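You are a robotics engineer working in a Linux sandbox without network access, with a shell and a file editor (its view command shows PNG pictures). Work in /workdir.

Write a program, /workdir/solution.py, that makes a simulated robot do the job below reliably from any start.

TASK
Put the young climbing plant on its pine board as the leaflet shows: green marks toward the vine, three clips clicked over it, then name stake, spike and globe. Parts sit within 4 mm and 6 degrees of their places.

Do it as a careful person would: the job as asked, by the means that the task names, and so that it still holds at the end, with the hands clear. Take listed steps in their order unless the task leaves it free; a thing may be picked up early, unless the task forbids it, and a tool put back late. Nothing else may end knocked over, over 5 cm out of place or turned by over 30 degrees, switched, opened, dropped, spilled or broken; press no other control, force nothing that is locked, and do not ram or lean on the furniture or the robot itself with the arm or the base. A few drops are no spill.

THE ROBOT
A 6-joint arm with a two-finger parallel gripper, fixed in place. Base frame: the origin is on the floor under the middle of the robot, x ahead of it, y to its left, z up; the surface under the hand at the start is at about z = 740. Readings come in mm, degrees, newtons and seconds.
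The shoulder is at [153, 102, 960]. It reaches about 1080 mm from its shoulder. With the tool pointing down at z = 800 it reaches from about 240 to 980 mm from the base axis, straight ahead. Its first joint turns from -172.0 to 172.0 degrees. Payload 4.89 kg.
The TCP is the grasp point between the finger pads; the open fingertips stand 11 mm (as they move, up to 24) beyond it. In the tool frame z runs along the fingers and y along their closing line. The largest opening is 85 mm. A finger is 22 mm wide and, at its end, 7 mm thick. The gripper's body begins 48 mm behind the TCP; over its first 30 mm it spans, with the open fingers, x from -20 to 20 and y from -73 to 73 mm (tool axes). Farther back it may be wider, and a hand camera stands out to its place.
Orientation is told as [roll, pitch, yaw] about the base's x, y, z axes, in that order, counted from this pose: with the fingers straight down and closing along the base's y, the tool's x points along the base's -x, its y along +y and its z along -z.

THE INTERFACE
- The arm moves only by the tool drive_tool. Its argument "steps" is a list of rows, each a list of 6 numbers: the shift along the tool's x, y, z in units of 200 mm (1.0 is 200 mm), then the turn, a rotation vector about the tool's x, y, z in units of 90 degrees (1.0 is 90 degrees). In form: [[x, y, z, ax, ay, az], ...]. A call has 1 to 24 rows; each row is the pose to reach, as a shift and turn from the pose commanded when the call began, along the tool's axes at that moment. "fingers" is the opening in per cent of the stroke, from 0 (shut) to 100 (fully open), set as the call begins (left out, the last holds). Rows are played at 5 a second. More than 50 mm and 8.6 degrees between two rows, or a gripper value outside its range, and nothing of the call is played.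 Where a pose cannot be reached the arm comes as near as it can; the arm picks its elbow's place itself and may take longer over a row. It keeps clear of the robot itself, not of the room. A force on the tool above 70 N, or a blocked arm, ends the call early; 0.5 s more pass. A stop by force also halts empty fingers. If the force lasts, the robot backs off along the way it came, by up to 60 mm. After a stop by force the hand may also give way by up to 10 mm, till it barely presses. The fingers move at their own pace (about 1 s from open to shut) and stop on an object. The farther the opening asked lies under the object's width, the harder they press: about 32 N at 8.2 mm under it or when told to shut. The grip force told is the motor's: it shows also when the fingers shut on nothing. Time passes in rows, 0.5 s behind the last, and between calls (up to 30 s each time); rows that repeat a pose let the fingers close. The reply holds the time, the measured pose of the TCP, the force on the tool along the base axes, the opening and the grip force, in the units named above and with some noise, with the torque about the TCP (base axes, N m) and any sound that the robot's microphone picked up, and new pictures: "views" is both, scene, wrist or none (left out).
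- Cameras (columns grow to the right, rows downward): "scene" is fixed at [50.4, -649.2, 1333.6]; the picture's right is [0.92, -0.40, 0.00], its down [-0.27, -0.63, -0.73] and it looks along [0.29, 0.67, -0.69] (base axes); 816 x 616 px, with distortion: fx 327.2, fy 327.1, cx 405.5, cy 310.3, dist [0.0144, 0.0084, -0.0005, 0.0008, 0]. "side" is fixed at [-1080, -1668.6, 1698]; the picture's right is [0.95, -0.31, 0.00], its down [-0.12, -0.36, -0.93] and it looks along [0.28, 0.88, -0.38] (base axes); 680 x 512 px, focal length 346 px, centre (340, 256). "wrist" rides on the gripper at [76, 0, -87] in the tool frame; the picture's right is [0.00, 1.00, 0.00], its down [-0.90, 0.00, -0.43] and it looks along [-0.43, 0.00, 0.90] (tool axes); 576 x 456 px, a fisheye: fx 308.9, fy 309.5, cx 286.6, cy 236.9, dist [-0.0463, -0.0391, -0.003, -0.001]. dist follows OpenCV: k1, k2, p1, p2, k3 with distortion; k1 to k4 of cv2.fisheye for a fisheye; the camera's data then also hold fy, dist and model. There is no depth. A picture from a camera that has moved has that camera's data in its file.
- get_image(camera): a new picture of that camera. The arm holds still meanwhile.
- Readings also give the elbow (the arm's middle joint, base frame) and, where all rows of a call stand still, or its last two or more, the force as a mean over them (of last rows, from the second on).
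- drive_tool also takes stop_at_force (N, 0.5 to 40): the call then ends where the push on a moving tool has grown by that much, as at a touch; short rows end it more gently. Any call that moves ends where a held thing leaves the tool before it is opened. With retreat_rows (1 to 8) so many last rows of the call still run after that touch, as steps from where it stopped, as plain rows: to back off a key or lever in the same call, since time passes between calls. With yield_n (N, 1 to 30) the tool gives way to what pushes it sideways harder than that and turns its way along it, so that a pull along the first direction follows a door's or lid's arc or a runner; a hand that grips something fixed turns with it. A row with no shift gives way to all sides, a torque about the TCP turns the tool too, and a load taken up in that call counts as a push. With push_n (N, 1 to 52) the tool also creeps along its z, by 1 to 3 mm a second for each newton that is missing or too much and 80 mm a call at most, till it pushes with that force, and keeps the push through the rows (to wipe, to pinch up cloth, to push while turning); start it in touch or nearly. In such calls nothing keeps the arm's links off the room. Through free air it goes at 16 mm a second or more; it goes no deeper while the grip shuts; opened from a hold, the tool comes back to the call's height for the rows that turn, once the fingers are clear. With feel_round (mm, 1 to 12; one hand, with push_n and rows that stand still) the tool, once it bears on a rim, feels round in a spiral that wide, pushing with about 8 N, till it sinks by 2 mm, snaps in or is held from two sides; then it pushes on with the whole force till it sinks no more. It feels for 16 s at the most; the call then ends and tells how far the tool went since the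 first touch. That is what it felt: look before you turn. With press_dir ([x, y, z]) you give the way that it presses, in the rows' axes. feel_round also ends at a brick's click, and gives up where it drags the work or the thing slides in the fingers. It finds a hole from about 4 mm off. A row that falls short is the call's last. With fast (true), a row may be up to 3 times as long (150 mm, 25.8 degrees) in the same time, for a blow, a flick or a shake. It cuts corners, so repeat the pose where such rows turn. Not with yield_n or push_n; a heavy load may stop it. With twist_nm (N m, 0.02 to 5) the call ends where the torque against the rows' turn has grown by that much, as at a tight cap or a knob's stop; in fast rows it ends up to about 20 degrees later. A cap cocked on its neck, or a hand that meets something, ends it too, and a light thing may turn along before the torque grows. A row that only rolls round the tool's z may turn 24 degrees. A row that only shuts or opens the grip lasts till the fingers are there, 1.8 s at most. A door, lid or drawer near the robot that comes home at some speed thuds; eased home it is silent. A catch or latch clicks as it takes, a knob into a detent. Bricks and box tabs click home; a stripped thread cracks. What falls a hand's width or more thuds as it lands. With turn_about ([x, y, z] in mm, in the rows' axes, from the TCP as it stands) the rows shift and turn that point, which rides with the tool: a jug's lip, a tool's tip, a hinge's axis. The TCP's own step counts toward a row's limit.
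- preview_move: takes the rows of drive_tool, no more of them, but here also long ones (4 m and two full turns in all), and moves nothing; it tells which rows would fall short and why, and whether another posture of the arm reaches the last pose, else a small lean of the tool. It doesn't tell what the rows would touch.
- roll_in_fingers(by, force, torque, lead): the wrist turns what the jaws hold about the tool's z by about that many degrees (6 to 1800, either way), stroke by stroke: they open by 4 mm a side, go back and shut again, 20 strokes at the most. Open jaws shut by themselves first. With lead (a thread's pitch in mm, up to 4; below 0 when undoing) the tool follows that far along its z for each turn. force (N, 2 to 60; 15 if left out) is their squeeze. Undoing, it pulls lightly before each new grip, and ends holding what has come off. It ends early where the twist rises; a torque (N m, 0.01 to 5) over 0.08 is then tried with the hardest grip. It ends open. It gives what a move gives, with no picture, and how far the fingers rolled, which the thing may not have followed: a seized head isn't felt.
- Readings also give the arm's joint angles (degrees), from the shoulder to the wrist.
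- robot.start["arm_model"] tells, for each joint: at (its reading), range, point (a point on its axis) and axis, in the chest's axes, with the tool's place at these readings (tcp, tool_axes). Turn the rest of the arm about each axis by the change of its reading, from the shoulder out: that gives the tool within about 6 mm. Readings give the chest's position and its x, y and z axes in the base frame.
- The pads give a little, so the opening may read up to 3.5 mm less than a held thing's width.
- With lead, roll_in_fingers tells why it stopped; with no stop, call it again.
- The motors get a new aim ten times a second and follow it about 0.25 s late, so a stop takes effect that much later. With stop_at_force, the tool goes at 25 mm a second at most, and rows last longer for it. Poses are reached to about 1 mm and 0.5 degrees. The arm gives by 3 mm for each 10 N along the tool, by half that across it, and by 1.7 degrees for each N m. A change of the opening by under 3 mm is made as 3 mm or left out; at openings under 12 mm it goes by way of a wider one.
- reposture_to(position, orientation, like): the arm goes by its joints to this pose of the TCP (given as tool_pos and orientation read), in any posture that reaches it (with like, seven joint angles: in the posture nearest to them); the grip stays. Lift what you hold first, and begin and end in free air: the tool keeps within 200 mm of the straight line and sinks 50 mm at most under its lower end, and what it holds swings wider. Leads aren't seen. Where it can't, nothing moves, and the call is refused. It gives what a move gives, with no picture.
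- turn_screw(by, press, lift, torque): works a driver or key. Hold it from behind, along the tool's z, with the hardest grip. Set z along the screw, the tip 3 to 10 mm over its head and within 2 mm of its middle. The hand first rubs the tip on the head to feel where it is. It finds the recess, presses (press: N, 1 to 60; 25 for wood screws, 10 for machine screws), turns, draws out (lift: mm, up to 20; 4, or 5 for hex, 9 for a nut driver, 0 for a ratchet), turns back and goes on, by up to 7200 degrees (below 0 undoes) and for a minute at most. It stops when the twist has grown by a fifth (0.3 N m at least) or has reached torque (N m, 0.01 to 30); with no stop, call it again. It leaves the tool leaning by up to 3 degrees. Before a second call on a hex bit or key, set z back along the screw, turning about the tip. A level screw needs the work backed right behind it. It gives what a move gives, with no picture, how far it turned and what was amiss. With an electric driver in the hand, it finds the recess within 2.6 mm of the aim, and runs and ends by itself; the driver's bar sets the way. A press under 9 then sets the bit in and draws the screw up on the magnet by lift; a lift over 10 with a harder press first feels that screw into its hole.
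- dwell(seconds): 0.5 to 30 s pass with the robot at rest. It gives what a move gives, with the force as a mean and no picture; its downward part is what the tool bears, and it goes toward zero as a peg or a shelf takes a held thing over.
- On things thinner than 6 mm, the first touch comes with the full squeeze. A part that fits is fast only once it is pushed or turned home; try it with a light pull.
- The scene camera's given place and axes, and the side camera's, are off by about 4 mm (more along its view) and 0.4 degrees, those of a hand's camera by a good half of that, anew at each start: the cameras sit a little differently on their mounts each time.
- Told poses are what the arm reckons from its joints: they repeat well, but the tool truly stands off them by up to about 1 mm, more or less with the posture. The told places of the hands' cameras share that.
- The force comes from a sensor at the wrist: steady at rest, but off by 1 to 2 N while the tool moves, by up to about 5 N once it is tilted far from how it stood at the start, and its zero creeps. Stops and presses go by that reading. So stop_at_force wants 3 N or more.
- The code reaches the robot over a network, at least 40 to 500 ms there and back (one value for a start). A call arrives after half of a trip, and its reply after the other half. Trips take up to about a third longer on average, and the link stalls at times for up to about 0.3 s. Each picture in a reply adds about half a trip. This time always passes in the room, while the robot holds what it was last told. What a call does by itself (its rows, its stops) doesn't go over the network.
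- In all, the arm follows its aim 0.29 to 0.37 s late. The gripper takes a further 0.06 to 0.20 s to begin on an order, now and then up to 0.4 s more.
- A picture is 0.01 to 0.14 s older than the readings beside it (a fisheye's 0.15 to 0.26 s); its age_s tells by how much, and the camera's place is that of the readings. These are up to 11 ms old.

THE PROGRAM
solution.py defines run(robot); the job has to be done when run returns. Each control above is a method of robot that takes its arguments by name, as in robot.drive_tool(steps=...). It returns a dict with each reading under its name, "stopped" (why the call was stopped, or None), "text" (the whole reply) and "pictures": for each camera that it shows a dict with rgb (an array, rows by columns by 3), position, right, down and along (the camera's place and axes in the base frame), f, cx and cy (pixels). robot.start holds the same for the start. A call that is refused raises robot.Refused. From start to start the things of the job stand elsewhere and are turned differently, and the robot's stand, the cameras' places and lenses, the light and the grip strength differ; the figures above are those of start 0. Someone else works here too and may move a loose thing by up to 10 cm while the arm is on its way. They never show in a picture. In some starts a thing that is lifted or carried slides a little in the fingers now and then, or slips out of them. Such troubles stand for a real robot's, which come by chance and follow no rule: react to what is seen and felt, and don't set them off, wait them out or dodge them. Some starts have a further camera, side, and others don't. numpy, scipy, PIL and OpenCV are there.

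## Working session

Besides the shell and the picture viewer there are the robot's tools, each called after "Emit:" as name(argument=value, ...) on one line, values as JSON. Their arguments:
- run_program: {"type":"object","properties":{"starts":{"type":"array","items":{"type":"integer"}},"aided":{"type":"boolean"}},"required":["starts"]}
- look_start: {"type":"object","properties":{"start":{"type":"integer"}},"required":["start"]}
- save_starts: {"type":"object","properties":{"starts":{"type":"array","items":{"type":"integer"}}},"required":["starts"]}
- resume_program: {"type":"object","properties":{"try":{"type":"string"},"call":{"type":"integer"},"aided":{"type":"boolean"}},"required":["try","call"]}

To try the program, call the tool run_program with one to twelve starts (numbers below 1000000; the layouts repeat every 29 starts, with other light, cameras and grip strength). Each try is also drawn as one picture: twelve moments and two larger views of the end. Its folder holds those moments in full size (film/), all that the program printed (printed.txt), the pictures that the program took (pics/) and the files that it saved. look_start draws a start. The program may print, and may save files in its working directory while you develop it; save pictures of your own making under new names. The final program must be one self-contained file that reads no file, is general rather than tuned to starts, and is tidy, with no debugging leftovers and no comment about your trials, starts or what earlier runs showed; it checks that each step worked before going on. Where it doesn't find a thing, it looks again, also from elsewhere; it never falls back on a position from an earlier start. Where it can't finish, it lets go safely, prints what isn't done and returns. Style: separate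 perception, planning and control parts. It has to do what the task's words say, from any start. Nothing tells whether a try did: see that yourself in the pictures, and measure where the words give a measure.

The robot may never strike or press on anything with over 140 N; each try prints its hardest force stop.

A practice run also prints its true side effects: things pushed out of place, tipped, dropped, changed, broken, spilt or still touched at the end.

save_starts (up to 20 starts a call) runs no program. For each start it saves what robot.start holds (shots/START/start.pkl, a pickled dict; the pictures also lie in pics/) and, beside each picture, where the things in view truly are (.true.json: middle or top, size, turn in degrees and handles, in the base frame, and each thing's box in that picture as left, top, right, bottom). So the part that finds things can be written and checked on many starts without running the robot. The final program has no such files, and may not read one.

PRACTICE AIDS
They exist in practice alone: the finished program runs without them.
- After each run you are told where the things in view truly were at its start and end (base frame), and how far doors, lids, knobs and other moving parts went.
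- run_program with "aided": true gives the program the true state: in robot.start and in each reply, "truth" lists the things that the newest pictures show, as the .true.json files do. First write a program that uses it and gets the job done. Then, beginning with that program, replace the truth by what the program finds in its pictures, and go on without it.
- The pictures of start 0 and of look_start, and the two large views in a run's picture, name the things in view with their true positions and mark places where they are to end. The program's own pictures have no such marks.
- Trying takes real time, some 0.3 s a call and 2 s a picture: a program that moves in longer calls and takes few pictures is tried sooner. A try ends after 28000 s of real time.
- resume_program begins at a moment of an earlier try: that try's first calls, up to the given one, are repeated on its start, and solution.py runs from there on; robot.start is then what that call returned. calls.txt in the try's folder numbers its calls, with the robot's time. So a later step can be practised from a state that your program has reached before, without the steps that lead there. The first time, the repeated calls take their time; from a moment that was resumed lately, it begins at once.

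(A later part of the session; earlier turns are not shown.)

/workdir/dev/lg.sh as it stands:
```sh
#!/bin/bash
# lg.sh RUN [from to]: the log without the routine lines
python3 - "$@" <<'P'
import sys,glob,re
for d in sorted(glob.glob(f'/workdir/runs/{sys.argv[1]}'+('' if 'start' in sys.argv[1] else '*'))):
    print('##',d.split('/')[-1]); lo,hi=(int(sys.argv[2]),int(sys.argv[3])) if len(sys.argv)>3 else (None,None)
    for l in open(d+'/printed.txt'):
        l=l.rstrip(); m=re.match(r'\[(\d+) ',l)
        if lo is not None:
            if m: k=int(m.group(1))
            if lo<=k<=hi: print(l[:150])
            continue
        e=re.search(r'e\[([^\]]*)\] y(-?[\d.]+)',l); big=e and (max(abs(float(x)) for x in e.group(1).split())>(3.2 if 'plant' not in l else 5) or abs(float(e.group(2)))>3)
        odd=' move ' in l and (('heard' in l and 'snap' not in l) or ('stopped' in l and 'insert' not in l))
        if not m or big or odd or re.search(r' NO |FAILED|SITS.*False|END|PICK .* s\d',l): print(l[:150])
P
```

Emit:
run_program(starts=[100,101,102,103,104,105,106,107,108,109,110,111], aided=true)

```text
start 100: the program ran to its end; ended at 884 s after 386 calls; force stops 0; side effects: none; picture: runs/063_start100/film.png
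truly, at the start (base frame, mm): filled nursery pot middle [807.0, -131.0, 811.0], turned 140.0 degrees; notched pine board middle [510.0, -57.0, 767.0], turned 44.0 degrees; young climbing plant middle [587.0, 76.0, 918.0], turned -46.0 degrees; white name stake middle [914.0, -444.0, 797.0], turned -46.0 degrees; clay watering spike middle [875.0, -405.0, 788.0], turned -24.0 degrees; blue watering globe middle [1058.0, -270.0, 797.0], turned 97.0 degrees; green vine clip middle [766.0, 4.0, 756.0], turned 77.0 degrees; green vine clip middle [852.0, -302.0, 756.0], turned 123.0 degrees; green vine clip middle [790.0, -305.0, 756.0], turned -72.0 degrees
truly, at the end (base frame, mm): filled nursery pot middle [804.0, -130.0, 811.0], turned -9.0 degrees; notched pine board middle [809.0, -101.0, 979.0], turned -9.0 degrees; young climbing plant middle [803.0, -138.0, 980.0], turned -9.0 degrees; white name stake middle [752.0, -155.0, 868.0], turned 171.0 degrees; clay watering spike middle [847.0, -164.0, 843.0], turned 62.0 degrees; blue watering globe middle [848.0, -164.0, 892.0], turned 143.0 degrees; green vine clip middle [807.0, -113.0, 924.0], turned -9.0 degrees; green vine clip middle [807.0, -113.0, 994.0], turned -9.0 degrees; green vine clip middle [807.0, -113.0, 1064.0], turned -9.0 degrees
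truly, parts that move: mailer left front ear turns from 90 (shut) to 0 (open) degrees: -0 at the start, -0 to -0 on the way, -0 at the end; mailer front wall turns from 90 (shut) to 0 (open) degrees: 0 at the start, 0 to 0 on the way, 0 at the end; mailer left outer wall turns from 90 (shut) to 0 (open) degrees: -0 at the start, -0 to -0 on the way, -0 at the end; mailer left inner wall turns from 90 (shut) to 0 (open) degrees: 0 at the start, 0 to 0 on the way, 0 at the end; mailer right front ear turns from 90 (shut) to 0 (open) degrees: -0 at the start, -0 to -0 on the way, -0 at the end; mailer right inner wall turns from 90 (shut) to 0 (open) degrees: 0 at the start, 0 to 0 on the way, 0 at the end; mailer right outer wall turns from 90 (shut) to 0 (open) degrees: -0 at the start, -0 to -0 on the way, -0 at the end
t<seat F [-1.3  2.   0.2] w 47.6 g 11.4 p [841.3, -174.4, 945.3] 
[382 873s]  move line<insert<seat F [-0.9  2.1  1.6] w 47.6 g 11.5 p [841.6, -174.5, 921.1] stopped in row 9: the force on the tool changed by as much as was aske
[383 875s]  move grip<release<insert F [-1.   2.   1.2] w 56.8 g 0.1 p [841.6, -174.5, 921.1] 
[385 877s] track pot ok 0.74/98 e[ 0.1  0.8 -0.5] y0.9 t0/0 sits<seat
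[385 877s] track spike ok 0.93/44 e[-0.8 -1.2 -1.3] y0.0 t1/0 sits<seat
[385 877s] track globe ok 0.87/112 e[-0.2  0.1 -1.3] y0.0 t2/0 sits<seat
[385 877s] SITS globe True [0.6 1.9]
[386 884s] END cpu 116

start 101: the program ran to its end; ended at 887 s after 407 calls; force stops 0; side effects: none; picture: runs/063_start101/film.png
truly, at the start (base frame, mm): filled nursery pot middle [575.0, -260.0, 811.0], turned -90.0 degrees; notched pine board middle [420.0, -50.0, 767.0], turned 0.0 degrees; young climbing plant middle [568.0, -10.0, 918.0], turned -90.0 degrees; white name stake middle [438.0, -610.0, 797.0], turned -90.0 degrees; clay watering spike middle [450.0, -717.0, 754.0], turned -176.0 degrees; blue watering globe middle [569.0, -598.0, 797.0], turned 139.0 degrees; green vine clip middle [478.0, -409.0, 756.0], turned -13.0 degrees; green vine clip middle [513.0, -499.0, 756.0], turned 96.0 degrees; green vine clip middle [396.0, -441.0, 756.0], turned 164.0 degrees
truly, at the end (base frame, mm): filled nursery pot middle [576.0, -260.0, 811.0], turned -33.0 degrees; notched pine board middle [592.0, -235.0, 979.0], turned -33.0 degrees; young climbing plant middle [571.0, -267.0, 980.0], turned -33.0 degrees; white name stake middle [518.0, -263.0, 868.0], turned -33.0 degrees; clay watering spike middle [600.0, -309.0, 843.0], turned 19.0 degrees; blue watering globe middle [601.0, -309.0, 892.0], turned -124.0 degrees; green vine clip middle [585.0, -246.0, 924.0], turned -33.0 degrees; green vine clip middle [585.0, -246.0, 994.0], turned -33.0 degrees; green vine clip middle [585.0, -246.0, 1064.0], turned -33.0 degrees
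e line<insert<seat F [0.9 8.1 3. ] w 47.6 g 22.3 p [591.9, -315.7, 920.8] stopped in row 8: the force on the tool changed by as much as was aske
[404 880s]  move grip<release<insert F [0.6 8.1 2.3] w 56.3 g 0.0 p [591.8, -315.7, 920.8] 
[406 882s] track pot ok 0.88/51 e[0.4 0.  0.4] y0.5 t0/0 sits<seat
[406 882s] track spike ok 0.95/44 e[ 0.7 -0.6 -1.2] y0.0 t0/0 sits<seat
[406 882s] track globe ok 0.78/113 e[ 2.2  1.3 -1. ] y0.0 t3/0 sits<seat
[406 882s] SITS globe True [0.9 3.4]
[407 887s]  move rise<stand_clear F [0.1 1.1 0.3] w 56.3 g 0.0 p [523.0, -332.3, 1260.1] 
[407 887s] END cpu 116

start 102: the program ran to its end; ended at 760 s after 365 calls; force stops 0; side effects: none; picture: runs/063_start102/film.png
truly, at the start (base frame, mm): filled nursery pot middle [674.0, 45.0, 811.0], turned -149.0 degrees; notched pine board middle [403.0, 49.0, 767.0], turned 45.0 degrees; young climbing plant middle [479.0, 182.0, 918.0], turned -45.0 degrees; white name stake middle [812.0, -334.0, 797.0], turned -45.0 degrees; clay watering spike middle [798.0, -78.0, 788.0], turned -110.0 degrees; blue watering globe middle [847.0, -246.0, 797.0], turned -129.0 degrees; green vine clip middle [753.0, -385.0, 754.0], turned 151.0 degrees; green vine clip middle [764.0, -229.0, 756.0], turned 124.0 degrees; green vine clip middle [877.0, -68.0, 756.0], turned 87.0 degrees; staking kit board middle [629.0, -21.0, 761.0], turned -45.0 degrees
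truly, at the end (base frame, mm): filled nursery pot middle [675.0, 46.0, 811.0], turned 6.0 degrees; notched pine board middle [671.0, 75.0, 979.0], turned 6.0 degrees; young climbing plant middle [675.0, 38.0, 980.0], turned 5.0 degrees; white name stake middle [631.0, 8.0, 868.0], turned 6.0 degrees; clay watering spike middle [724.0, 23.0, 843.0], turned -71.0 degrees; blue watering globe middle [725.0, 24.0, 892.0], turned -24.0 degrees; green vine clip middle [672.0, 63.0, 994.0], turned 6.0 degrees; green vine clip middle [672.0, 63.0, 1064.0], turned 6.0 degrees; green vine clip middle [672.0, 63.0, 924.0], turned 6.0 degrees
e<insert<seat F [ 1.6 -2.9  0. ] w 47.7 g 12.3 p [722.2, 15.1, 951.9] 
[361 750s]  move line<insert<seat F [ 1.9 -1.4  1.3] w 47.7 g 12.1 p [722.3, 15.2, 927.6] stopped in row 8: the force on the tool changed by as much as was aske
[362 751s]  move grip<release<insert F [ 2.  -1.8  0.6] w 57.0 g 0.0 p [722.2, 15.2, 927.6] 
[364 754s] track pot ok 0.89/63 e[-0.1  1.7  1.3] y0.2 t0/0 sits<seat
[364 754s] track spike ok 0.84/44 e[ 0.9  0.6 -0.3] y0.0 t1/0 sits<seat
[364 754s] track globe ok 0.94/119 e[ 1.   2.5 -0.4] y0.0 t3/0 sits<seat
[364 754s] SITS globe True [0.6 3.4]
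[365 760s] END cpu 94

start 103: the program ran to its end; ended at 692 s after 350 calls; force stops 0; side effects: none; picture: runs/063_start103/film.png
truly, at the start (base frame, mm): filled nursery pot middle [611.0, 248.0, 811.0], turned 168.0 degrees; notched pine board middle [330.0, 250.0, 767.0], turned 47.0 degrees; young climbing plant middle [401.0, 386.0, 918.0], turned -43.0 degrees; white name stake middle [755.0, -116.0, 797.0], turned -43.0 degrees; clay watering spike middle [659.0, 37.0, 788.0], turned -104.0 degrees; blue watering globe middle [836.0, -8.0, 797.0], turned 152.0 degrees; green vine clip middle [738.0, 34.0, 756.0], turned 60.0 degrees; green vine clip middle [544.0, 47.0, 756.0], turned -53.0 degrees; green vine clip middle [626.0, -64.0, 756.0], turned -61.0 degrees; staking kit board middle [559.0, 189.0, 761.0], turned -43.0 degrees
truly, at the end (base frame, mm): filled nursery pot middle [610.0, 249.0, 811.0], turned 26.0 degrees; notched pine board middle [597.0, 275.0, 979.0], turned 26.0 degrees; young climbing plant middle [613.0, 242.0, 980.0], turned 26.0 degrees; white name stake middle [582.0, 199.0, 868.0], turned 26.0 degrees; clay watering spike middle [665.0, 245.0, 843.0], turned 24.0 degrees; blue watering globe middle [665.0, 246.0, 892.0], turned -98.0 degrees; green vine clip middle [603.0, 264.0, 924.0], turned 26.0 degrees; green vine clip middle [603.0, 264.0, 994.0], turned 26.0 degrees; green vine clip middle [603.0, 264.0, 1064.0], turned 26.0 degrees
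insert<seat F [-0.7  0.5 -0.3] w 47.5 g 15.2 p [665.5, 232.7, 945.7] 
[346 683s]  move line<insert<seat F [-0.5  1.1  1.5] w 47.5 g 15.5 p [665.7, 232.8, 921.1] stopped in row 8: the force on the tool changed by as much as was aske
[347 684s]  move grip<release<insert F [-0.7  1.2  0.8] w 56.2 g 0.0 p [665.7, 232.8, 921.1] 
[349 686s] track pot ok 0.96/51 e[-0.4  1.5  1. ] y0.4 t0/0 sits<seat
[349 686s] track spike ok 1.0/37 e[-0.4  0.9 -0.3] y0.0 t0/0 sits<seat
[349 686s] track globe ok 0.87/112 e[-0.7  2.7 -0.3] y0.0 t3/0 sits<seat
[349 686s] SITS globe True [0.6 2.9]
[350 692s] END cpu 88

start 104: the program ran to its end; ended at 875 s after 425 calls; force stops 0; side effects: none; picture: runs/063_start104/film.png
truly, at the start (base frame, mm): filled nursery pot middle [456.0, 501.0, 811.0], turned -43.0 degrees; notched pine board middle [197.0, 533.0, 767.0], turned 47.0 degrees; young climbing plant middle [270.0, 668.0, 918.0], turned -43.0 degrees; white name stake middle [617.0, 161.0, 797.0], turned -43.0 degrees; clay watering spike middle [590.0, 411.0, 788.0], turned 123.0 degrees; blue watering globe middle [723.0, 190.0, 797.0], turned 47.0 degrees; green vine clip middle [267.0, 539.0, 756.0], turned -121.0 degrees; green vine clip middle [308.0, 532.0, 756.0], turned 44.0 degrees; green vine clip middle [594.0, 76.0, 753.0], turned 138.0 degrees; staking kit board middle [425.0, 468.0, 761.0], turned -43.0 degrees
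truly, at the end (base frame, mm): filled nursery pot middle [456.0, 503.0, 811.0], turned 52.0 degrees; notched pine board middle [433.0, 521.0, 979.0], turned 52.0 degrees; young climbing plant middle [463.0, 498.0, 980.0], turned 53.0 degrees; white name stake middle [454.0, 446.0, 868.0], turned 52.0 degrees; clay watering spike middle [507.0, 524.0, 843.0], turned -168.0 degrees; blue watering globe middle [506.0, 524.0, 892.0], turned 168.0 degrees; green vine clip middle [443.0, 514.0, 994.0], turned 52.0 degrees; green vine clip middle [443.0, 514.0, 924.0], turned 52.0 degrees; green vine clip middle [443.0, 514.0, 1064.0], turned 52.0 degrees
ine<insert<seat F [3.5 2.7 0.7] w 47.6 g 11.5 p [513.2, 513.2, 920.8] stopped in row 9: the force on the tool changed by as much as was aske
[422 867s]  move grip<release<insert F [3.4 2.6 0. ] w 56.8 g 0.1 p [513.1, 513.2, 920.9] 
[424 869s] track pot ok 0.98/49 e[-0.7  0.7  0.7] y0.7 t0/0 sits<seat
[424 869s] track spike ok 0.84/32 e[-0.6  0.1 -0.8] y0.0 t0/0 sits<seat
[424 869s] track globe ok 0.89/116 e[-1.7  3.  -0.2] y0.0 t4/0 sits<seat
[424 869s] SITS globe True [1.1 3.6]
[425 875s]  move rise<stand_clear F [ 0.2 -0.1  0.5] w 56.8 g 0.1 p [470.5, 404.2, 1259.8] 
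[425 875s] END cpu 105

start 105: the program ran to its end; ended at 672 s after 371 calls; force stops 0; side effects: none; picture: runs/063_start105/film.png
truly, at the start (base frame, mm): filled nursery pot middle [510.0, -614.0, 811.0], turned 9.0 degrees; notched pine board middle [320.0, -350.0, 767.0], turned 0.0 degrees; young climbing plant middle [468.0, -310.0, 918.0], turned -90.0 degrees; white name stake middle [338.0, -910.0, 797.0], turned -90.0 degrees; clay watering spike middle [430.0, -761.0, 788.0], turned -34.0 degrees; blue watering globe middle [534.0, -828.0, 797.0], turned -37.0 degrees; green vine clip middle [385.0, -438.0, 756.0], turned -89.0 degrees; green vine clip middle [278.0, -685.0, 756.0], turned 112.0 degrees; green vine clip middle [377.0, -708.0, 756.0], turned 142.0 degrees; staking kit board middle [430.0, -560.0, 761.0], turned -90.0 degrees
truly, at the end (base frame, mm): filled nursery pot middle [509.0, -614.0, 811.0], turned -54.0 degrees; notched pine board middle [533.0, -596.0, 979.0], turned -54.0 degrees; young climbing plant middle [502.0, -620.0, 980.0], turned -54.0 degrees; white name stake middle [454.0, -595.0, 868.0], turned -54.0 degrees; clay watering spike middle [514.0, -670.0, 843.0], turned 24.0 degrees; blue watering globe middle [515.0, -670.0, 892.0], turned 7.0 degrees; green vine clip middle [523.0, -604.0, 1064.0], turned -54.0 degrees; green vine clip middle [523.0, -604.0, 994.0], turned -54.0 degrees; green vine clip middle [523.0, -604.0, 924.0], turned -54.0 degrees
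<insert<seat F [2.6 3.1 2.7] w 47.7 g 15.0 p [502.4, -673.7, 920.7] stopped in row 8: the force on the tool changed by as much as was aske
[368 665s]  move grip<release<insert F [2.6 3.1 2.5] w 56.2 g 0.1 p [502.4, -673.7, 920.7] 
[370 667s] track pot ok 0.95/55 e[ 1.2 -2.2  0.1] y-0.2 t0/0 sits<seat
[370 667s] track spike ok 0.98/41 e[ 0.6 -1.4 -0.9] y0.0 t0/0 sits<seat
[370 667s] track globe ok 0.83/121 e[ 2.  -0.9 -0.6] y0.0 t3/0 sits<seat
[370 667s] SITS globe True [0.9 2.8]
[371 672s]  move rise<stand_clear F [ 0.6  0.  -0.5] w 56.2 g 0.0 p [338.7, -518.9, 1259.5] 
[371 672s] END cpu 76

start 106: the program ran to its end; ended at 780 s after 378 calls; force stops 0; side effects: none; picture: runs/063_start106/film.png
truly, at the start (base frame, mm): filled nursery pot middle [774.0, -58.0, 811.0], turned -149.0 degrees; notched pine board middle [446.0, 9.0, 767.0], turned 44.0 degrees; young climbing plant middle [524.0, 141.0, 918.0], turned -46.0 degrees; white name stake middle [851.0, -379.0, 797.0], turned -46.0 degrees; clay watering spike middle [777.0, -235.0, 788.0], turned -34.0 degrees; blue watering globe middle [966.0, -230.0, 797.0], turned 145.0 degrees; green vine clip middle [837.0, -470.0, 754.0], turned -117.0 degrees; green vine clip middle [695.0, -205.0, 756.0], turned 21.0 degrees; green vine clip middle [617.0, -206.0, 756.0], turned 85.0 degrees
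truly, at the end (base frame, mm): filled nursery pot middle [775.0, -56.0, 811.0], turned -6.0 degrees; notched pine board middle [778.0, -27.0, 979.0], turned -6.0 degrees; young climbing plant middle [774.0, -65.0, 980.0], turned -6.0 degrees; white name stake middle [724.0, -84.0, 868.0], turned -6.0 degrees; clay watering spike middle [819.0, -89.0, 843.0], turned 64.0 degrees; blue watering globe middle [820.0, -88.0, 892.0], turned -152.0 degrees; green vine clip middle [776.0, -39.0, 1064.0], turned -6.0 degrees; green vine clip middle [776.0, -39.0, 924.0], turned -6.0 degrees; green vine clip middle [776.0, -39.0, 994.0], turned -6.0 degrees
truly, parts that move: mailer right front ear turns from 90 (shut) to 0 (open) degrees: -0 at the start, -0 to -0 on the way, -0 at the end; mailer front wall turns from 90 (shut) to 0 (open) degrees: 0 at the start, 0 to 0 on the way, 0 at the end; mailer left front ear turns from 90 (shut) to 0 (open) degrees: -0 at the start, -0 to -0 on the way, -0 at the end
nsert<seat F [-1.   0.6 -2.8] w 47.7 g 11.9 p [813.3, -99.9, 944.3] 
[374 769s]  move line<insert<seat F [ 0.2  0.6 -1.9] w 47.7 g 12.0 p [813.6, -100.2, 919.9] stopped in row 8: the force on the tool changed by as much as was aske
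[375 771s]  move grip<release<insert F [ 0.2  0.4 -2.5] w 56.8 g 0.0 p [813.6, -100.2, 919.9] 
[377 773s] track pot ok 0.95/49 e[0.6 1.3 0.2] y0.0 t0/0 sits<seat
[377 773s] track spike ok 0.89/37 e[ 0.9  1.3 -0.9] y0.0 t0/0 sits<seat
[377 773s] track globe ok 0.91/115 e[ 1.3  2.  -0.5] y0.0 t2/0 sits<seat
[377 773s] SITS globe True [0.8 2.5]
[378 780s] END cpu 108

start 107: the program ran to its end; ended at 618 s after 357 calls; force stops 0; side effects: none; picture: runs/063_start107/film.png
truly, at the start (base frame, mm): filled nursery pot middle [767.0, -95.0, 811.0], turned -45.0 degrees; notched pine board middle [509.0, -57.0, 767.0], turned 45.0 degrees; young climbing plant middle [586.0, 76.0, 918.0], turned -45.0 degrees; white name stake middle [918.0, -440.0, 797.0], turned -45.0 degrees; clay watering spike middle [663.0, -238.0, 788.0], turned -90.0 degrees; blue watering globe middle [985.0, -275.0, 797.0], turned -91.0 degrees; green vine clip middle [814.0, -246.0, 756.0], turned -68.0 degrees; green vine clip middle [830.0, -182.0, 756.0], turned -64.0 degrees; green vine clip middle [810.0, -378.0, 756.0], turned 106.0 degrees
truly, at the end (base frame, mm): filled nursery pot middle [769.0, -96.0, 811.0], turned -9.0 degrees; notched pine board middle [773.0, -66.0, 979.0], turned -9.0 degrees; young climbing plant middle [768.0, -104.0, 980.0], turned -8.0 degrees; white name stake middle [717.0, -122.0, 868.0], turned -9.0 degrees; clay watering spike middle [812.0, -130.0, 843.0], turned 21.0 degrees; blue watering globe middle [812.0, -130.0, 892.0], turned -31.0 degrees; green vine clip middle [771.0, -79.0, 994.0], turned -9.0 degrees; green vine clip middle [771.0, -79.0, 924.0], turned -9.0 degrees; green vine clip middle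 [771.0, -79.0, 1064.0], turned -9.0 degrees
rt<seat F [ 0.   3.1 -0.2] w 47.6 g 14.0 p [806.0, -139.9, 944.6] 
[353 609s]  move line<insert<seat F [-0.1  2.5  1. ] w 47.6 g 15.0 p [806.2, -139.6, 920.3] stopped in row 8: the force on the tool changed by as much as was aske
[354 610s]  move grip<release<insert F [-0.3  2.6  0.5] w 56.4 g 0.0 p [806.2, -139.6, 920.3] 
[356 613s] track pot ok 0.98/51 e[-0.1  1.2  0.2] y1.3 t0/0 sits<seat
[356 613s] track spike ok 0.95/39 e[ 0.   0.2 -1. ] y0.0 t0/0 sits<seat
[356 613s] track globe ok 0.98/115 e[ 1.7  2.1 -0.7] y0.0 t3/0 sits<seat
[356 613s] SITS globe True [1.2 2.9]
[357 618s] END cpu 75

start 108: the program ran to its end; ended at 814 s after 376 calls; force stops 0; side effects: none; picture: runs/063_start108/film.png
truly, at the start (base frame, mm): filled nursery pot middle [828.0, -85.0, 811.0], turned -45.0 degrees; notched pine board middle [570.0, -45.0, 767.0], turned 45.0 degrees; young climbing plant middle [647.0, 88.0, 918.0], turned -45.0 degrees; white name stake middle [977.0, -430.0, 797.0], turned -45.0 degrees; clay watering spike middle [919.0, -228.0, 788.0], turned 32.0 degrees; blue watering globe middle [1004.0, -341.0, 797.0], turned 119.0 degrees; green vine clip middle [956.0, -123.0, 756.0], turned -144.0 degrees; green vine clip middle [932.0, -457.0, 756.0], turned -17.0 degrees; green vine clip middle [845.0, -243.0, 756.0], turned 144.0 degrees
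truly, at the end (base frame, mm): filled nursery pot middle [829.0, -85.0, 811.0], turned -11.0 degrees; notched pine board middle [834.0, -56.0, 979.0], turned -11.0 degrees; young climbing plant middle [828.0, -93.0, 980.0], turned -10.0 degrees; white name stake middle [776.0, -109.0, 868.0], turned -10.0 degrees; clay watering spike middle [870.0, -121.0, 843.0], turned 76.0 degrees; blue watering globe middle [871.0, -120.0, 892.0], turned -152.0 degrees; green vine clip middle [831.0, -68.0, 924.0], turned -11.0 degrees; green vine clip middle [831.0, -68.0, 1064.0], turned -11.0 degrees; green vine clip middle [831.0, -68.0, 994.0], turned -11.0 degrees
rt<seat F [-1.1  0.4 -1. ] w 47.7 g 14.3 p [863.2, -131.4, 942.9] 
[372 804s]  move line<insert<seat F [-1.   0.6  1. ] w 47.7 g 14.6 p [864.1, -131.0, 919.6] stopped in row 9: the force on the tool changed by as much as was aske
[373 806s]  move grip<release<insert F [-1.4  0.2  0.7] w 56.7 g 0.0 p [864.1, -131.0, 919.6] 
[375 808s] track pot ok 0.96/54 e[ 0.4  1.6 -0.5] y0.9 t0/0 sits<seat
[375 808s] track spike ok 0.97/38 e[ 1.1  1.7 -1.9] y0.0 t1/0 sits<seat
[375 808s] track globe ok 0.89/116 e[ 1.5  2.2 -1.3] y0.0 t2/0 sits<seat
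[375 808s] SITS globe True [0.8 2.2]
[376 814s] END cpu 88

start 109: the program ran to its end; ended at 948 s after 426 calls; force stops 0; side effects: none; picture: runs/063_start109/film.png
truly, at the start (base frame, mm): filled nursery pot middle [600.0, -107.0, 811.0], turned 32.0 degrees; notched pine board middle [420.0, 141.0, 767.0], turned 1.0 degrees; young climbing plant middle [568.0, 184.0, 918.0], turned -89.0 degrees; white name stake middle [448.0, -418.0, 797.0], turned -89.0 degrees; clay watering spike middle [562.0, -284.0, 788.0], turned -175.0 degrees; blue watering globe middle [605.0, -418.0, 797.0], turned -125.0 degrees; green vine clip middle [666.0, -308.0, 756.0], turned -126.0 degrees; green vine clip middle [414.0, -162.0, 756.0], turned 98.0 degrees; green vine clip middle [478.0, -378.0, 756.0], turned -64.0 degrees; staking kit board middle [534.0, -67.0, 761.0], turned -89.0 degrees
truly, at the end (base frame, mm): filled nursery pot middle [625.0, -98.0, 811.0], turned -14.0 degrees; notched pine board middle [633.0, -69.0, 979.0], turned -14.0 degrees; young climbing plant middle [623.0, -105.0, 980.0], turned -14.0 degrees; white name stake middle [572.0, -118.0, 868.0], turned -14.0 degrees; clay watering spike middle [664.0, -136.0, 843.0], turned -56.0 degrees; blue watering globe middle [665.0, -136.0, 892.0], turned -25.0 degrees; green vine clip middle [629.0, -82.0, 924.0], turned -14.0 degrees; green vine clip middle [629.0, -82.0, 994.0], turned -14.0 degrees; green vine clip middle [629.0, -82.0, 1064.0], turned -14.0 degrees
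nsert<seat F [-1.6 -1.1 -0.4] w 47.6 g 12.6 p [656.7, -145.8, 943.6] 
[422 938s]  move line<insert<seat F [-2.2 -1.2  1. ] w 47.6 g 13.3 p [657.2, -145.7, 919.7] stopped in row 8: the force on the tool changed by as much as was aske
[423 940s]  move grip<release<insert F [-2.2 -1.2  1. ] w 56.8 g 0.1 p [657.1, -145.6, 919.7] 
[425 943s] track pot ok 0.94/50 e[0.  1.4 0.2] y0.4 t0/0 sits<seat
[425 943s] track spike ok 1.0/36 e[-0.1  0.3 -1. ] y0.0 t0/0 sits<seat
[425 943s] track globe ok 0.92/117 e[ 0.8  2.2 -1. ] y0.0 t3/0 sits<seat
[425 943s] SITS globe True [0.6 2.8]
[426 948s] END cpu 121

start 110: the program ran to its end; ended at 637 s after 311 calls; force stops 0; side effects: none; picture: runs/063_start110/film.png
truly, at the start (base frame, mm): filled nursery pot middle [732.0, 11.0, 811.0], turned -45.0 degrees; notched pine board middle [474.0, 49.0, 767.0], turned 45.0 degrees; young climbing plant middle [550.0, 182.0, 918.0], turned -45.0 degrees; white name stake middle [882.0, -334.0, 797.0], turned -45.0 degrees; clay watering spike middle [804.0, -83.0, 788.0], turned -58.0 degrees; blue watering globe middle [1016.0, -268.0, 797.0], turned -52.0 degrees; green vine clip middle [831.0, -234.0, 756.0], turned -68.0 degrees; green vine clip middle [630.0, -123.0, 756.0], turned -66.0 degrees; green vine clip middle [801.0, -316.0, 756.0], turned -116.0 degrees
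truly, at the end (base frame, mm): filled nursery pot middle [735.0, 8.0, 811.0], turned 0.0 degrees; notched pine board middle [735.0, 38.0, 979.0], turned 1.0 degrees; young climbing plant middle [735.0, 0.0, 980.0], turned 0.0 degrees; white name stake middle [688.0, -25.0, 868.0], turned 0.0 degrees; clay watering spike middle [782.0, -18.0, 843.0], turned -74.0 degrees; blue watering globe middle [782.0, -18.0, 892.0], turned 34.0 degrees; green vine clip middle [735.0, 25.0, 1064.0], turned 1.0 degrees; green vine clip middle [735.0, 25.0, 924.0], turned 1.0 degrees; green vine clip middle [735.0, 25.0, 994.0], turned 1.0 degrees
insert<seat F [-0.9  1.8 -3.1] w 47.7 g 19.1 p [777.5, -29.6, 920.2] stopped in row 9: the force on the tool changed by as much as was aske
[308 628s]  move grip<release<insert F [-1.3  1.5 -3.9] w 56.3 g 0.0 p [777.4, -29.6, 920.3] 
[310 630s] track pot ok 0.95/57 e[-0.5  1.4 -0.1] y1.9 t0/0 sits<seat
[310 630s] track spike ok 1.0/38 e[ 0.3  0.4 -1.5] y0.0 t0/0 sits<seat
[310 630s] track globe ok 0.87/115 e[ 0.9  2.8 -1. ] y0.0 t3/0 sits<seat
[310 630s] SITS globe True [0.7 2.7]
[311 637s]  move rise<stand_clear F [-0.1 -0.5 -1.2] w 56.3 g 0.1 p [616.6, -66.7, 1259.9] 
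[311 637s] END cpu 75

start 111: the program ran to its end; ended at 777 s after 358 calls; force stops 0; side effects: none; picture: runs/063_start111/film.png
truly, at the start (base frame, mm): filled nursery pot middle [714.0, -43.0, 811.0], turned 140.0 degrees; notched pine board middle [433.0, -6.0, 767.0], turned 47.0 degrees; young climbing plant middle [506.0, 129.0, 918.0], turned -43.0 degrees; white name stake middle [852.0, -378.0, 797.0], turned -43.0 degrees; clay watering spike middle [782.0, -402.0, 788.0], turned -88.0 degrees; blue watering globe middle [862.0, -225.0, 797.0], turned -31.0 degrees; green vine clip middle [803.0, -141.0, 756.0], turned 19.0 degrees; green vine clip middle [876.0, -433.0, 756.0], turned 174.0 degrees; green vine clip middle [648.0, -268.0, 756.0], turned -67.0 degrees
truly, at the end (base frame, mm): filled nursery pot middle [710.0, -41.0, 811.0], turned 26.0 degrees; notched pine board middle [696.0, -15.0, 979.0], turned 27.0 degrees; young climbing plant middle [713.0, -49.0, 980.0], turned 26.0 degrees; white name stake middle [682.0, -92.0, 868.0], turned 26.0 degrees; clay watering spike middle [764.0, -45.0, 843.0], turned 58.0 degrees; blue watering globe middle [764.0, -44.0, 892.0], turned 64.0 degrees; green vine clip middle [702.0, -26.0, 924.0], turned 27.0 degrees; green vine clip middle [702.0, -26.0, 1064.0], turned 27.0 degrees; green vine clip middle [702.0, -26.0, 994.0], turned 27.0 degrees
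truly, parts that move: mailer right front ear turns from 90 (shut) to 0 (open) degrees: -0 at the start, -0 to -0 on the way, -0 at the end; mailer front wall turns from 90 (shut) to 0 (open) degrees: 0 at the start, 0 to 0 on the way, 0 at the end; mailer left front ear turns from 90 (shut) to 0 (open) degrees: -0 at the start, -0 to -0 on the way, -0 at the end
nsert<seat F [ 0.6  1.6 -3.1] w 47.6 g 13.1 p [765.8, -55.0, 944.1] 
[354 767s]  move line<insert<seat F [ 1.2  1.9 -0.6] w 47.6 g 13.6 p [765.4, -55.3, 919.9] stopped in row 8: the force on the tool changed by as much as was aske
[355 769s]  move grip<release<insert F [ 1.2  1.9 -1.6] w 56.7 g 0.0 p [765.4, -55.2, 919.9] 
[357 771s] track pot ok 0.91/54 e[-0.4  1.5 -0. ] y0.6 t0/0 sits<seat
[357 771s] track spike ok 0.95/39 e[ 0.9  0.9 -1.2] y0.0 t0/0 sits<seat
[357 771s] track globe ok 0.84/115 e[ 0.5  3.3 -0.8] y0.0 t4/0 sits<seat
[357 771s] SITS globe True [0.9 3.6]
[358 777s] END cpu 95
```

```bash
cd /workdir; ./dev/lg.sh 063 | grep -v "^\[.*\] track" | cut -c1-130 | head -90; grep -n -A22 "===== stake" runs/063_start100/printed.txt | cut -c1-150
```

```text
## 063_start100
[11 20s] find stake ok 0.99/51 e[-3.9 -1.8 -0.4] y0.1 t4/3 find_bench
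[38 113s] find clip 1 NO 0.68/135  refind<locate
[38 113s] FALLEN clip 1 NO 0.68/138  refind<locate
[61 183s] PICK clip 3 s1 tilt 0 room 14
[273 652s] PICK stake s28 tilt 0 room 14
[285 681s] weigh stake 1.0/109 e[-1.5  0.1 -0.7] y-24.3 t59/59 d [ 0.  0.  0.  0.  0. -0.] put_down<set_aside
[305 724s] weigh stake 0.93/229 e[-0.3 -1.3 -1.2] y14.5 t92/90 d [-0.1 -0.3  0.2 -0.2  1.9  0.1] pick<pick
[386 884s] END cpu 116

## 063_start101
[11 21s] find spike NO 0.28/8  find_bench
[19 47s] find spike NO 0.53/56  refind<search
[19 47s] FALLEN spike ok 0.56/59 0.62 e[ 1.8 22.1 12.3] y0.0 t107/89 up[-0.95, 0.0, -0.3] refind<search
[37 94s] PICK clip 1 s3 tilt 0 room 30
[51 122s]  move line<put_down<set_aside F [0.5 0.9 1.1] w 33.1 g 33.5 p [470.1, -369.0, 776.4] stopped in row 9: the force on the 
[56 134s] PICK clip 2 s1 tilt 0 room 31
[223 503s] PICK clip 3 s0 tilt 0 room 60
[329 724s] FALLEN spike NO 0.67/125  refind<locate
[329 724s] PICK spike s6 tilt 0 room 51
[407 887s] END cpu 116

## 063_start102
[31 83s] PICK clip 1 s1 tilt 0 room 26
[205 445s] PICK clip 3 s1 tilt 0 room 26
[365 760s] END cpu 94

## 063_start103
[11 17s] find clip 3 ok 0.75/48 e[-1.2  0.5 -5.3] y-0.9 t88/90 find_bench
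[30 77s] PICK clip 1 s15 tilt 0 room 11
[50 115s] PICK clip 2 s0 tilt 0 room 49
[350 692s] END cpu 88

## 063_start104
[11 18s] find clip 3 NO 1.0/8  find_bench
[30 79s] PICK clip 1 s30 tilt 0 room 13
[117 251s]  move line<pick<pick F [ 2.4  0.1 -0.6] w 0.0 g 18.0 p [501.7, 269.5, 834.6] stopped in row 7: the held thing left the 
clip 1: it slipped out of the fingers
[189 400s]  move travel<seat<fit_clip F [-0.9 -0.6  0. ] w 0.0 g 18.5 p [319.7, 592.9, 982.7] stopped in row 10: the held thing le
clip 2: it slipped out of the fingers
[206 432s] PICK clip 2 s24 tilt 0 room 17
[425 875s] END cpu 105

## 063_start105
[11 18s] find pot ok 0.91/221 e[ 1.  -5.3  1.3] y-0.2 t0/0 find_bench
[11 18s] find board ok 0.93/115 e[ 0.7 -5.9 -4.8] y0.1 t0/0 find_bench
[11 18s] find clip 1 ok 0.68/65 e[ 1.6 -5.3  0.9] y-0.6 t90/90 find_bench
[11 18s] find clip 2 ok 0.81/69 e[ 0.6 -6.6 -1.3] y-0.5 t90/90 find_bench
[11 18s] find clip 3 ok 0.77/46 e[ 1.6 -6.2  0.6] y1.0 t90/90 find_bench
[11 18s] find stake ok 0.78/23 e[  3.8 -13.2  -2.8] y2.4 t13/3 find_bench
[11 18s] find spike ok 0.81/49 e[ 1.5 -5.4 -0.9] y0.0 t0/0 find_bench
[11 18s] find globe ok 0.78/58 e[ 2.2 -5.7 -0.2] y0.0 t0/0 find_bench
[29 75s] PICK clip 1 s27 tilt 0 room 14
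[49 108s] PICK clip 3 s0 tilt 0 room 54
[214 415s] PICK clip 3 s0 tilt 0 room 31
[371 672s] END cpu 76

## 063_start106
[13 27s] find board ok 0.96/132 e[ 0.3 -3.5 -1.4] y0.4 t-0/0 find_bench
[13 27s] find clip 3 ok 0.84/70 e[ 1.4 -3.7 -3. ] y-1.5 t65/94 find_bench
[13 27s] find stake ok 0.99/52 e[-0.1 -3.5 -1.4] y-1.0 t2/3 find_bench
[32 86s] PICK clip 1 s1 tilt 0 room 17
[52 126s] PICK clip 2 s1 tilt 0 room 29
[80 183s]  move line<pick<pick F [-0.8  1.  -3.3] w 50.4 g 0.1 p [461.4, -4.1, 776.3] stopped in row 6: the force on the tool chan
[85 196s] weigh board 0.85/126 e[ 0.1  1.4 -1.3] y6.2 t90/90 d [-1.  -0.5 -1.9 -0.3  0.6 -2.6] insert<seat
[89 200s] weigh board 0.9/126 e[ 0.1  1.6 -0.8] y6.6 t89/91 d [-1.  -0.5 -1.9 -0.3  0.6 -2.6] insert<seat
[221 472s] find clip 3 ok 0.52/109 e[-0.3 -0.4 -1.5] y-4.3 t63/98 refind<locate
[221 472s] FALLEN clip 3 NO 0.52/109  refind<locate
[221 472s] PICK clip 3 s36 tilt 0 room 17
[231 506s] weigh clip 3 0.98/269 e[ 1.3 -0.9 -1.6] y-3.9 t66/97 d [ 0.2 -0.6 -0.2 -2.7  0.3 -0.4] pick<pick
[378 780s] END cpu 108

## 063_start107
[29 66s] PICK clip 1 s44 tilt 0 room 9
[56 113s]  move line<pick<pick F [-0.5  0.9  0.6] w 50.4 g 0.1 p [522.9, -68.7, 775.9] stopped in row 6: the force on the tool cha
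[62 126s] weigh board 0.92/125 e[ 0.1  1.  -0.6] y6.4 t90/90 d [-1.1  0.3 -3.4 -0.   0.4 -2.4] insert<seat
[66 130s] weigh board 0.93/125 e[ 0.1  1.1 -0.9] y5.5 t90/90 d [-1.1  0.3 -3.4 -0.   0.4 -2.4] insert<seat
[200 359s] PICK clip 3 s1 tilt 0 room 55
[357 618s] END cpu 75

## 063_start108
[11 19s] find clip 1 ok 0.93/64 e[-3.6 -1.8 -0.1] y-0.4 t90/90 find_bench
[11 19s] find stake ok 1.0/41 e[-3.8 -0.8  0.1] y-1.4 t1/3 find_bench
[29 81s] PICK clip 1 s1 tilt 0 room 2
[52 139s] PICK clip 2 s1 tilt 0 room 30
[86 218s] weigh board 0.93/127 e[ 0.2  2.4 -1.7] y3.4 t90/90 d [-0.9 -1.2 -2.  -0.5  0.5 -1.4] insert<seat
[90 223s] weigh board 0.9/126 e[-0.   1.5 -2.3] y3.6 t90/90 d [-0.9 -1.2 -2.  -0.5  0.5 -1.4] insert<seat
[172 397s] find clip 2 ok 0.9/132 e[ 3.6 -2.2 -0.2] y-0.4 t90/90 locate<take
[219 503s] PICK clip 3 s36 tilt 0 room 17
[376 814s] END cpu 88
204:[268 638s] ===== stake cpu 90
205-[271 648s] track spike ok 0.98/152 e[-2.8 -1.4 -0.1] y0.0 t0/0 follow<look_at
206-[271 648s] track stake ok 0.85/144 e[-1.3 -1.3 -1.5] y2.1 t5/6 look_closely<locate
207-[273 652s] track spike ok 0.96/135 e[-2.  -2.8 -0.7] y0.0 t0/0 follow<look_at
208-[273 652s] track stake ok 1.0/147 e[-0.9 -1.5 -1.1] y1.7 t6/6 look_closely<locate
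209-[273 652s] PICK stake s28 tilt 0 room 14
210-[274 658s]  move grip<travel<pick F [-0.7  1.1  0.4] w 23.6 g 0.1 p [875.1, -477.7, 862.5] 
211-[276 663s] track spike ok 0.98/150 e[-2.   0.2 -0.3] y0.0 t0/0 follow<pick
212-[276 663s] track stake ok 0.93/99 e[-0.6 -1.3 -1.6] y0.2 t5/6 pick<pick
213-[280 670s]  move line<pick<pick F [-0.5  0.3  1.5] w 23.6 g 0.1 p [893.7, -432.8, 841.7] 
214-[281 673s]  move grip<pick<pick F [0.3 1.5 1.2] w 2.4 g 26.9 p [894.3, -432.7, 840.9] 
215-[283 676s] weigh stake 0.86/108 e[-1.1  0.  -1.7] y0.2 t5/5 d [ 0.  0.  0.  0. -0. -0.] pick<pick
216-[285 681s] weigh stake 1.0/109 e[-1.5  0.1 -0.7] y-24.3 t59/59 d [ 0.  0.  0.  0.  0. -0.] put_down<set_aside
217-[289 688s]  move line<put_down<set_aside F [-0.7  2.   1.2] w 2.4 g 26.9 p [758.8, -336.1, 801.8] 
218-[290 690s]  move grip<release<put_down F [-0.7  2.   1.1] w 15.9 g 0.0 p [758.8, -336.1, 801.8] 
219-[293 697s] track stake ok 0.98/156 e[-0.9 -0.2  2. ] y2.1 t94/90 look_closely<locate
220-[295 703s] track stake ok 0.87/170 e[-0.7 -0.7 -0.3] y68.7 t90/90 look_closely<locate
221-[295 703s] PICK stake 9 tilt 0 room 50
222-[296 707s]  move grip<travel<pick F [-0.7  0.6  0.5] w 54.0 g 0.2 p [725.7, -316.3, 830.3] 
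223-[298 711s] track stake ok 0.98/172 e[-0.5 -0.5 -0.2] y44.4 t90/90 pick<pick
224-[302 719s]  move line<pick<pick F [-1.3  0.3  2.3] w 54.0 g 0.0 p [765.1, -328.6, 771.4] 
225-[303 722s]  move grip<pick<pick F [1.9 0.2 5. ] w 46.0 g 16.6 p [766.2, -328.7, 772.8] 
226-[304 724s]  move line<pick<pick F [ 0.  -0.4 -0.3] w 46.0 g 16.0 p [765.4, -328.0, 830.8] 
```

```bash
cd /workdir && ls && ls src dev && wc -l src/*
```

```text
dev
pics
runs
shots
solution.py
src
start0
v
dev:
base.py
cal1.py
cam0.py
carve.py
carved.npz
col.py
d1.py
devlib.py
dropruns.txt
e1.py
e10.py
e11.py
e12.py
e13.py
e14.py
e15.py
e16.py
e17.py
e18.py
e19.py
e2.py
e20.py
e21.py
e22.py
e3.py
e4.py
e40.py
e41.py
e5.py
e6.py
e7.py
e8.py
e9.py
ed.py
fake.py
fake2.py
full.py
g3.py
jumps.py
lg.sh
lib.py
log.py
ls.py
ls2.py
m.py
meas.py
meas2.py
meas3.py
meas4.py
mk.sh
mkdrop.py
mklog.py
mount0.npy
mounts.pkl
none.py
pairs.pkl
pinch.py
pinch2.py
pinch3.py
pp.py
slip.py
t1.py
t10.py
t11.py
t12.py
t13.py
t14.py
t15.py
t16.py
t17.py
t2.py
t20.py
t21.py
t22.py
t23.py
t24.py
t25.py
t26.py
t27.py
t28.py
t29.py
t3.py
t30.py
t31.py
t32.py
t33.py
t34.py
t35.py
t36.py
t37.py
t38.py
t39.py
t4.py
t40.py
t41.py
t5.py
t6.py
t7.py
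t8.py
t9.py
vt.py
ws.py

src:
10_geometry.py
20_parts.py
30_vision.py
35_search.py
36_volume.py
37_scene.py
40_arm.py
45_world.py
50_plans.py
60_control.py
70_handling.py
90_job.py
   212 src/10_geometry.py
   161 src/20_parts.py
   317 src/30_vision.py
   154 src/35_search.py
    88 src/36_volume.py
   291 src/37_scene.py
   164 src/40_arm.py
   197 src/45_world.py
   454 src/50_plans.py
   108 src/60_control.py
   325 src/70_handling.py
   247 src/90_job.py
  2718 total
```

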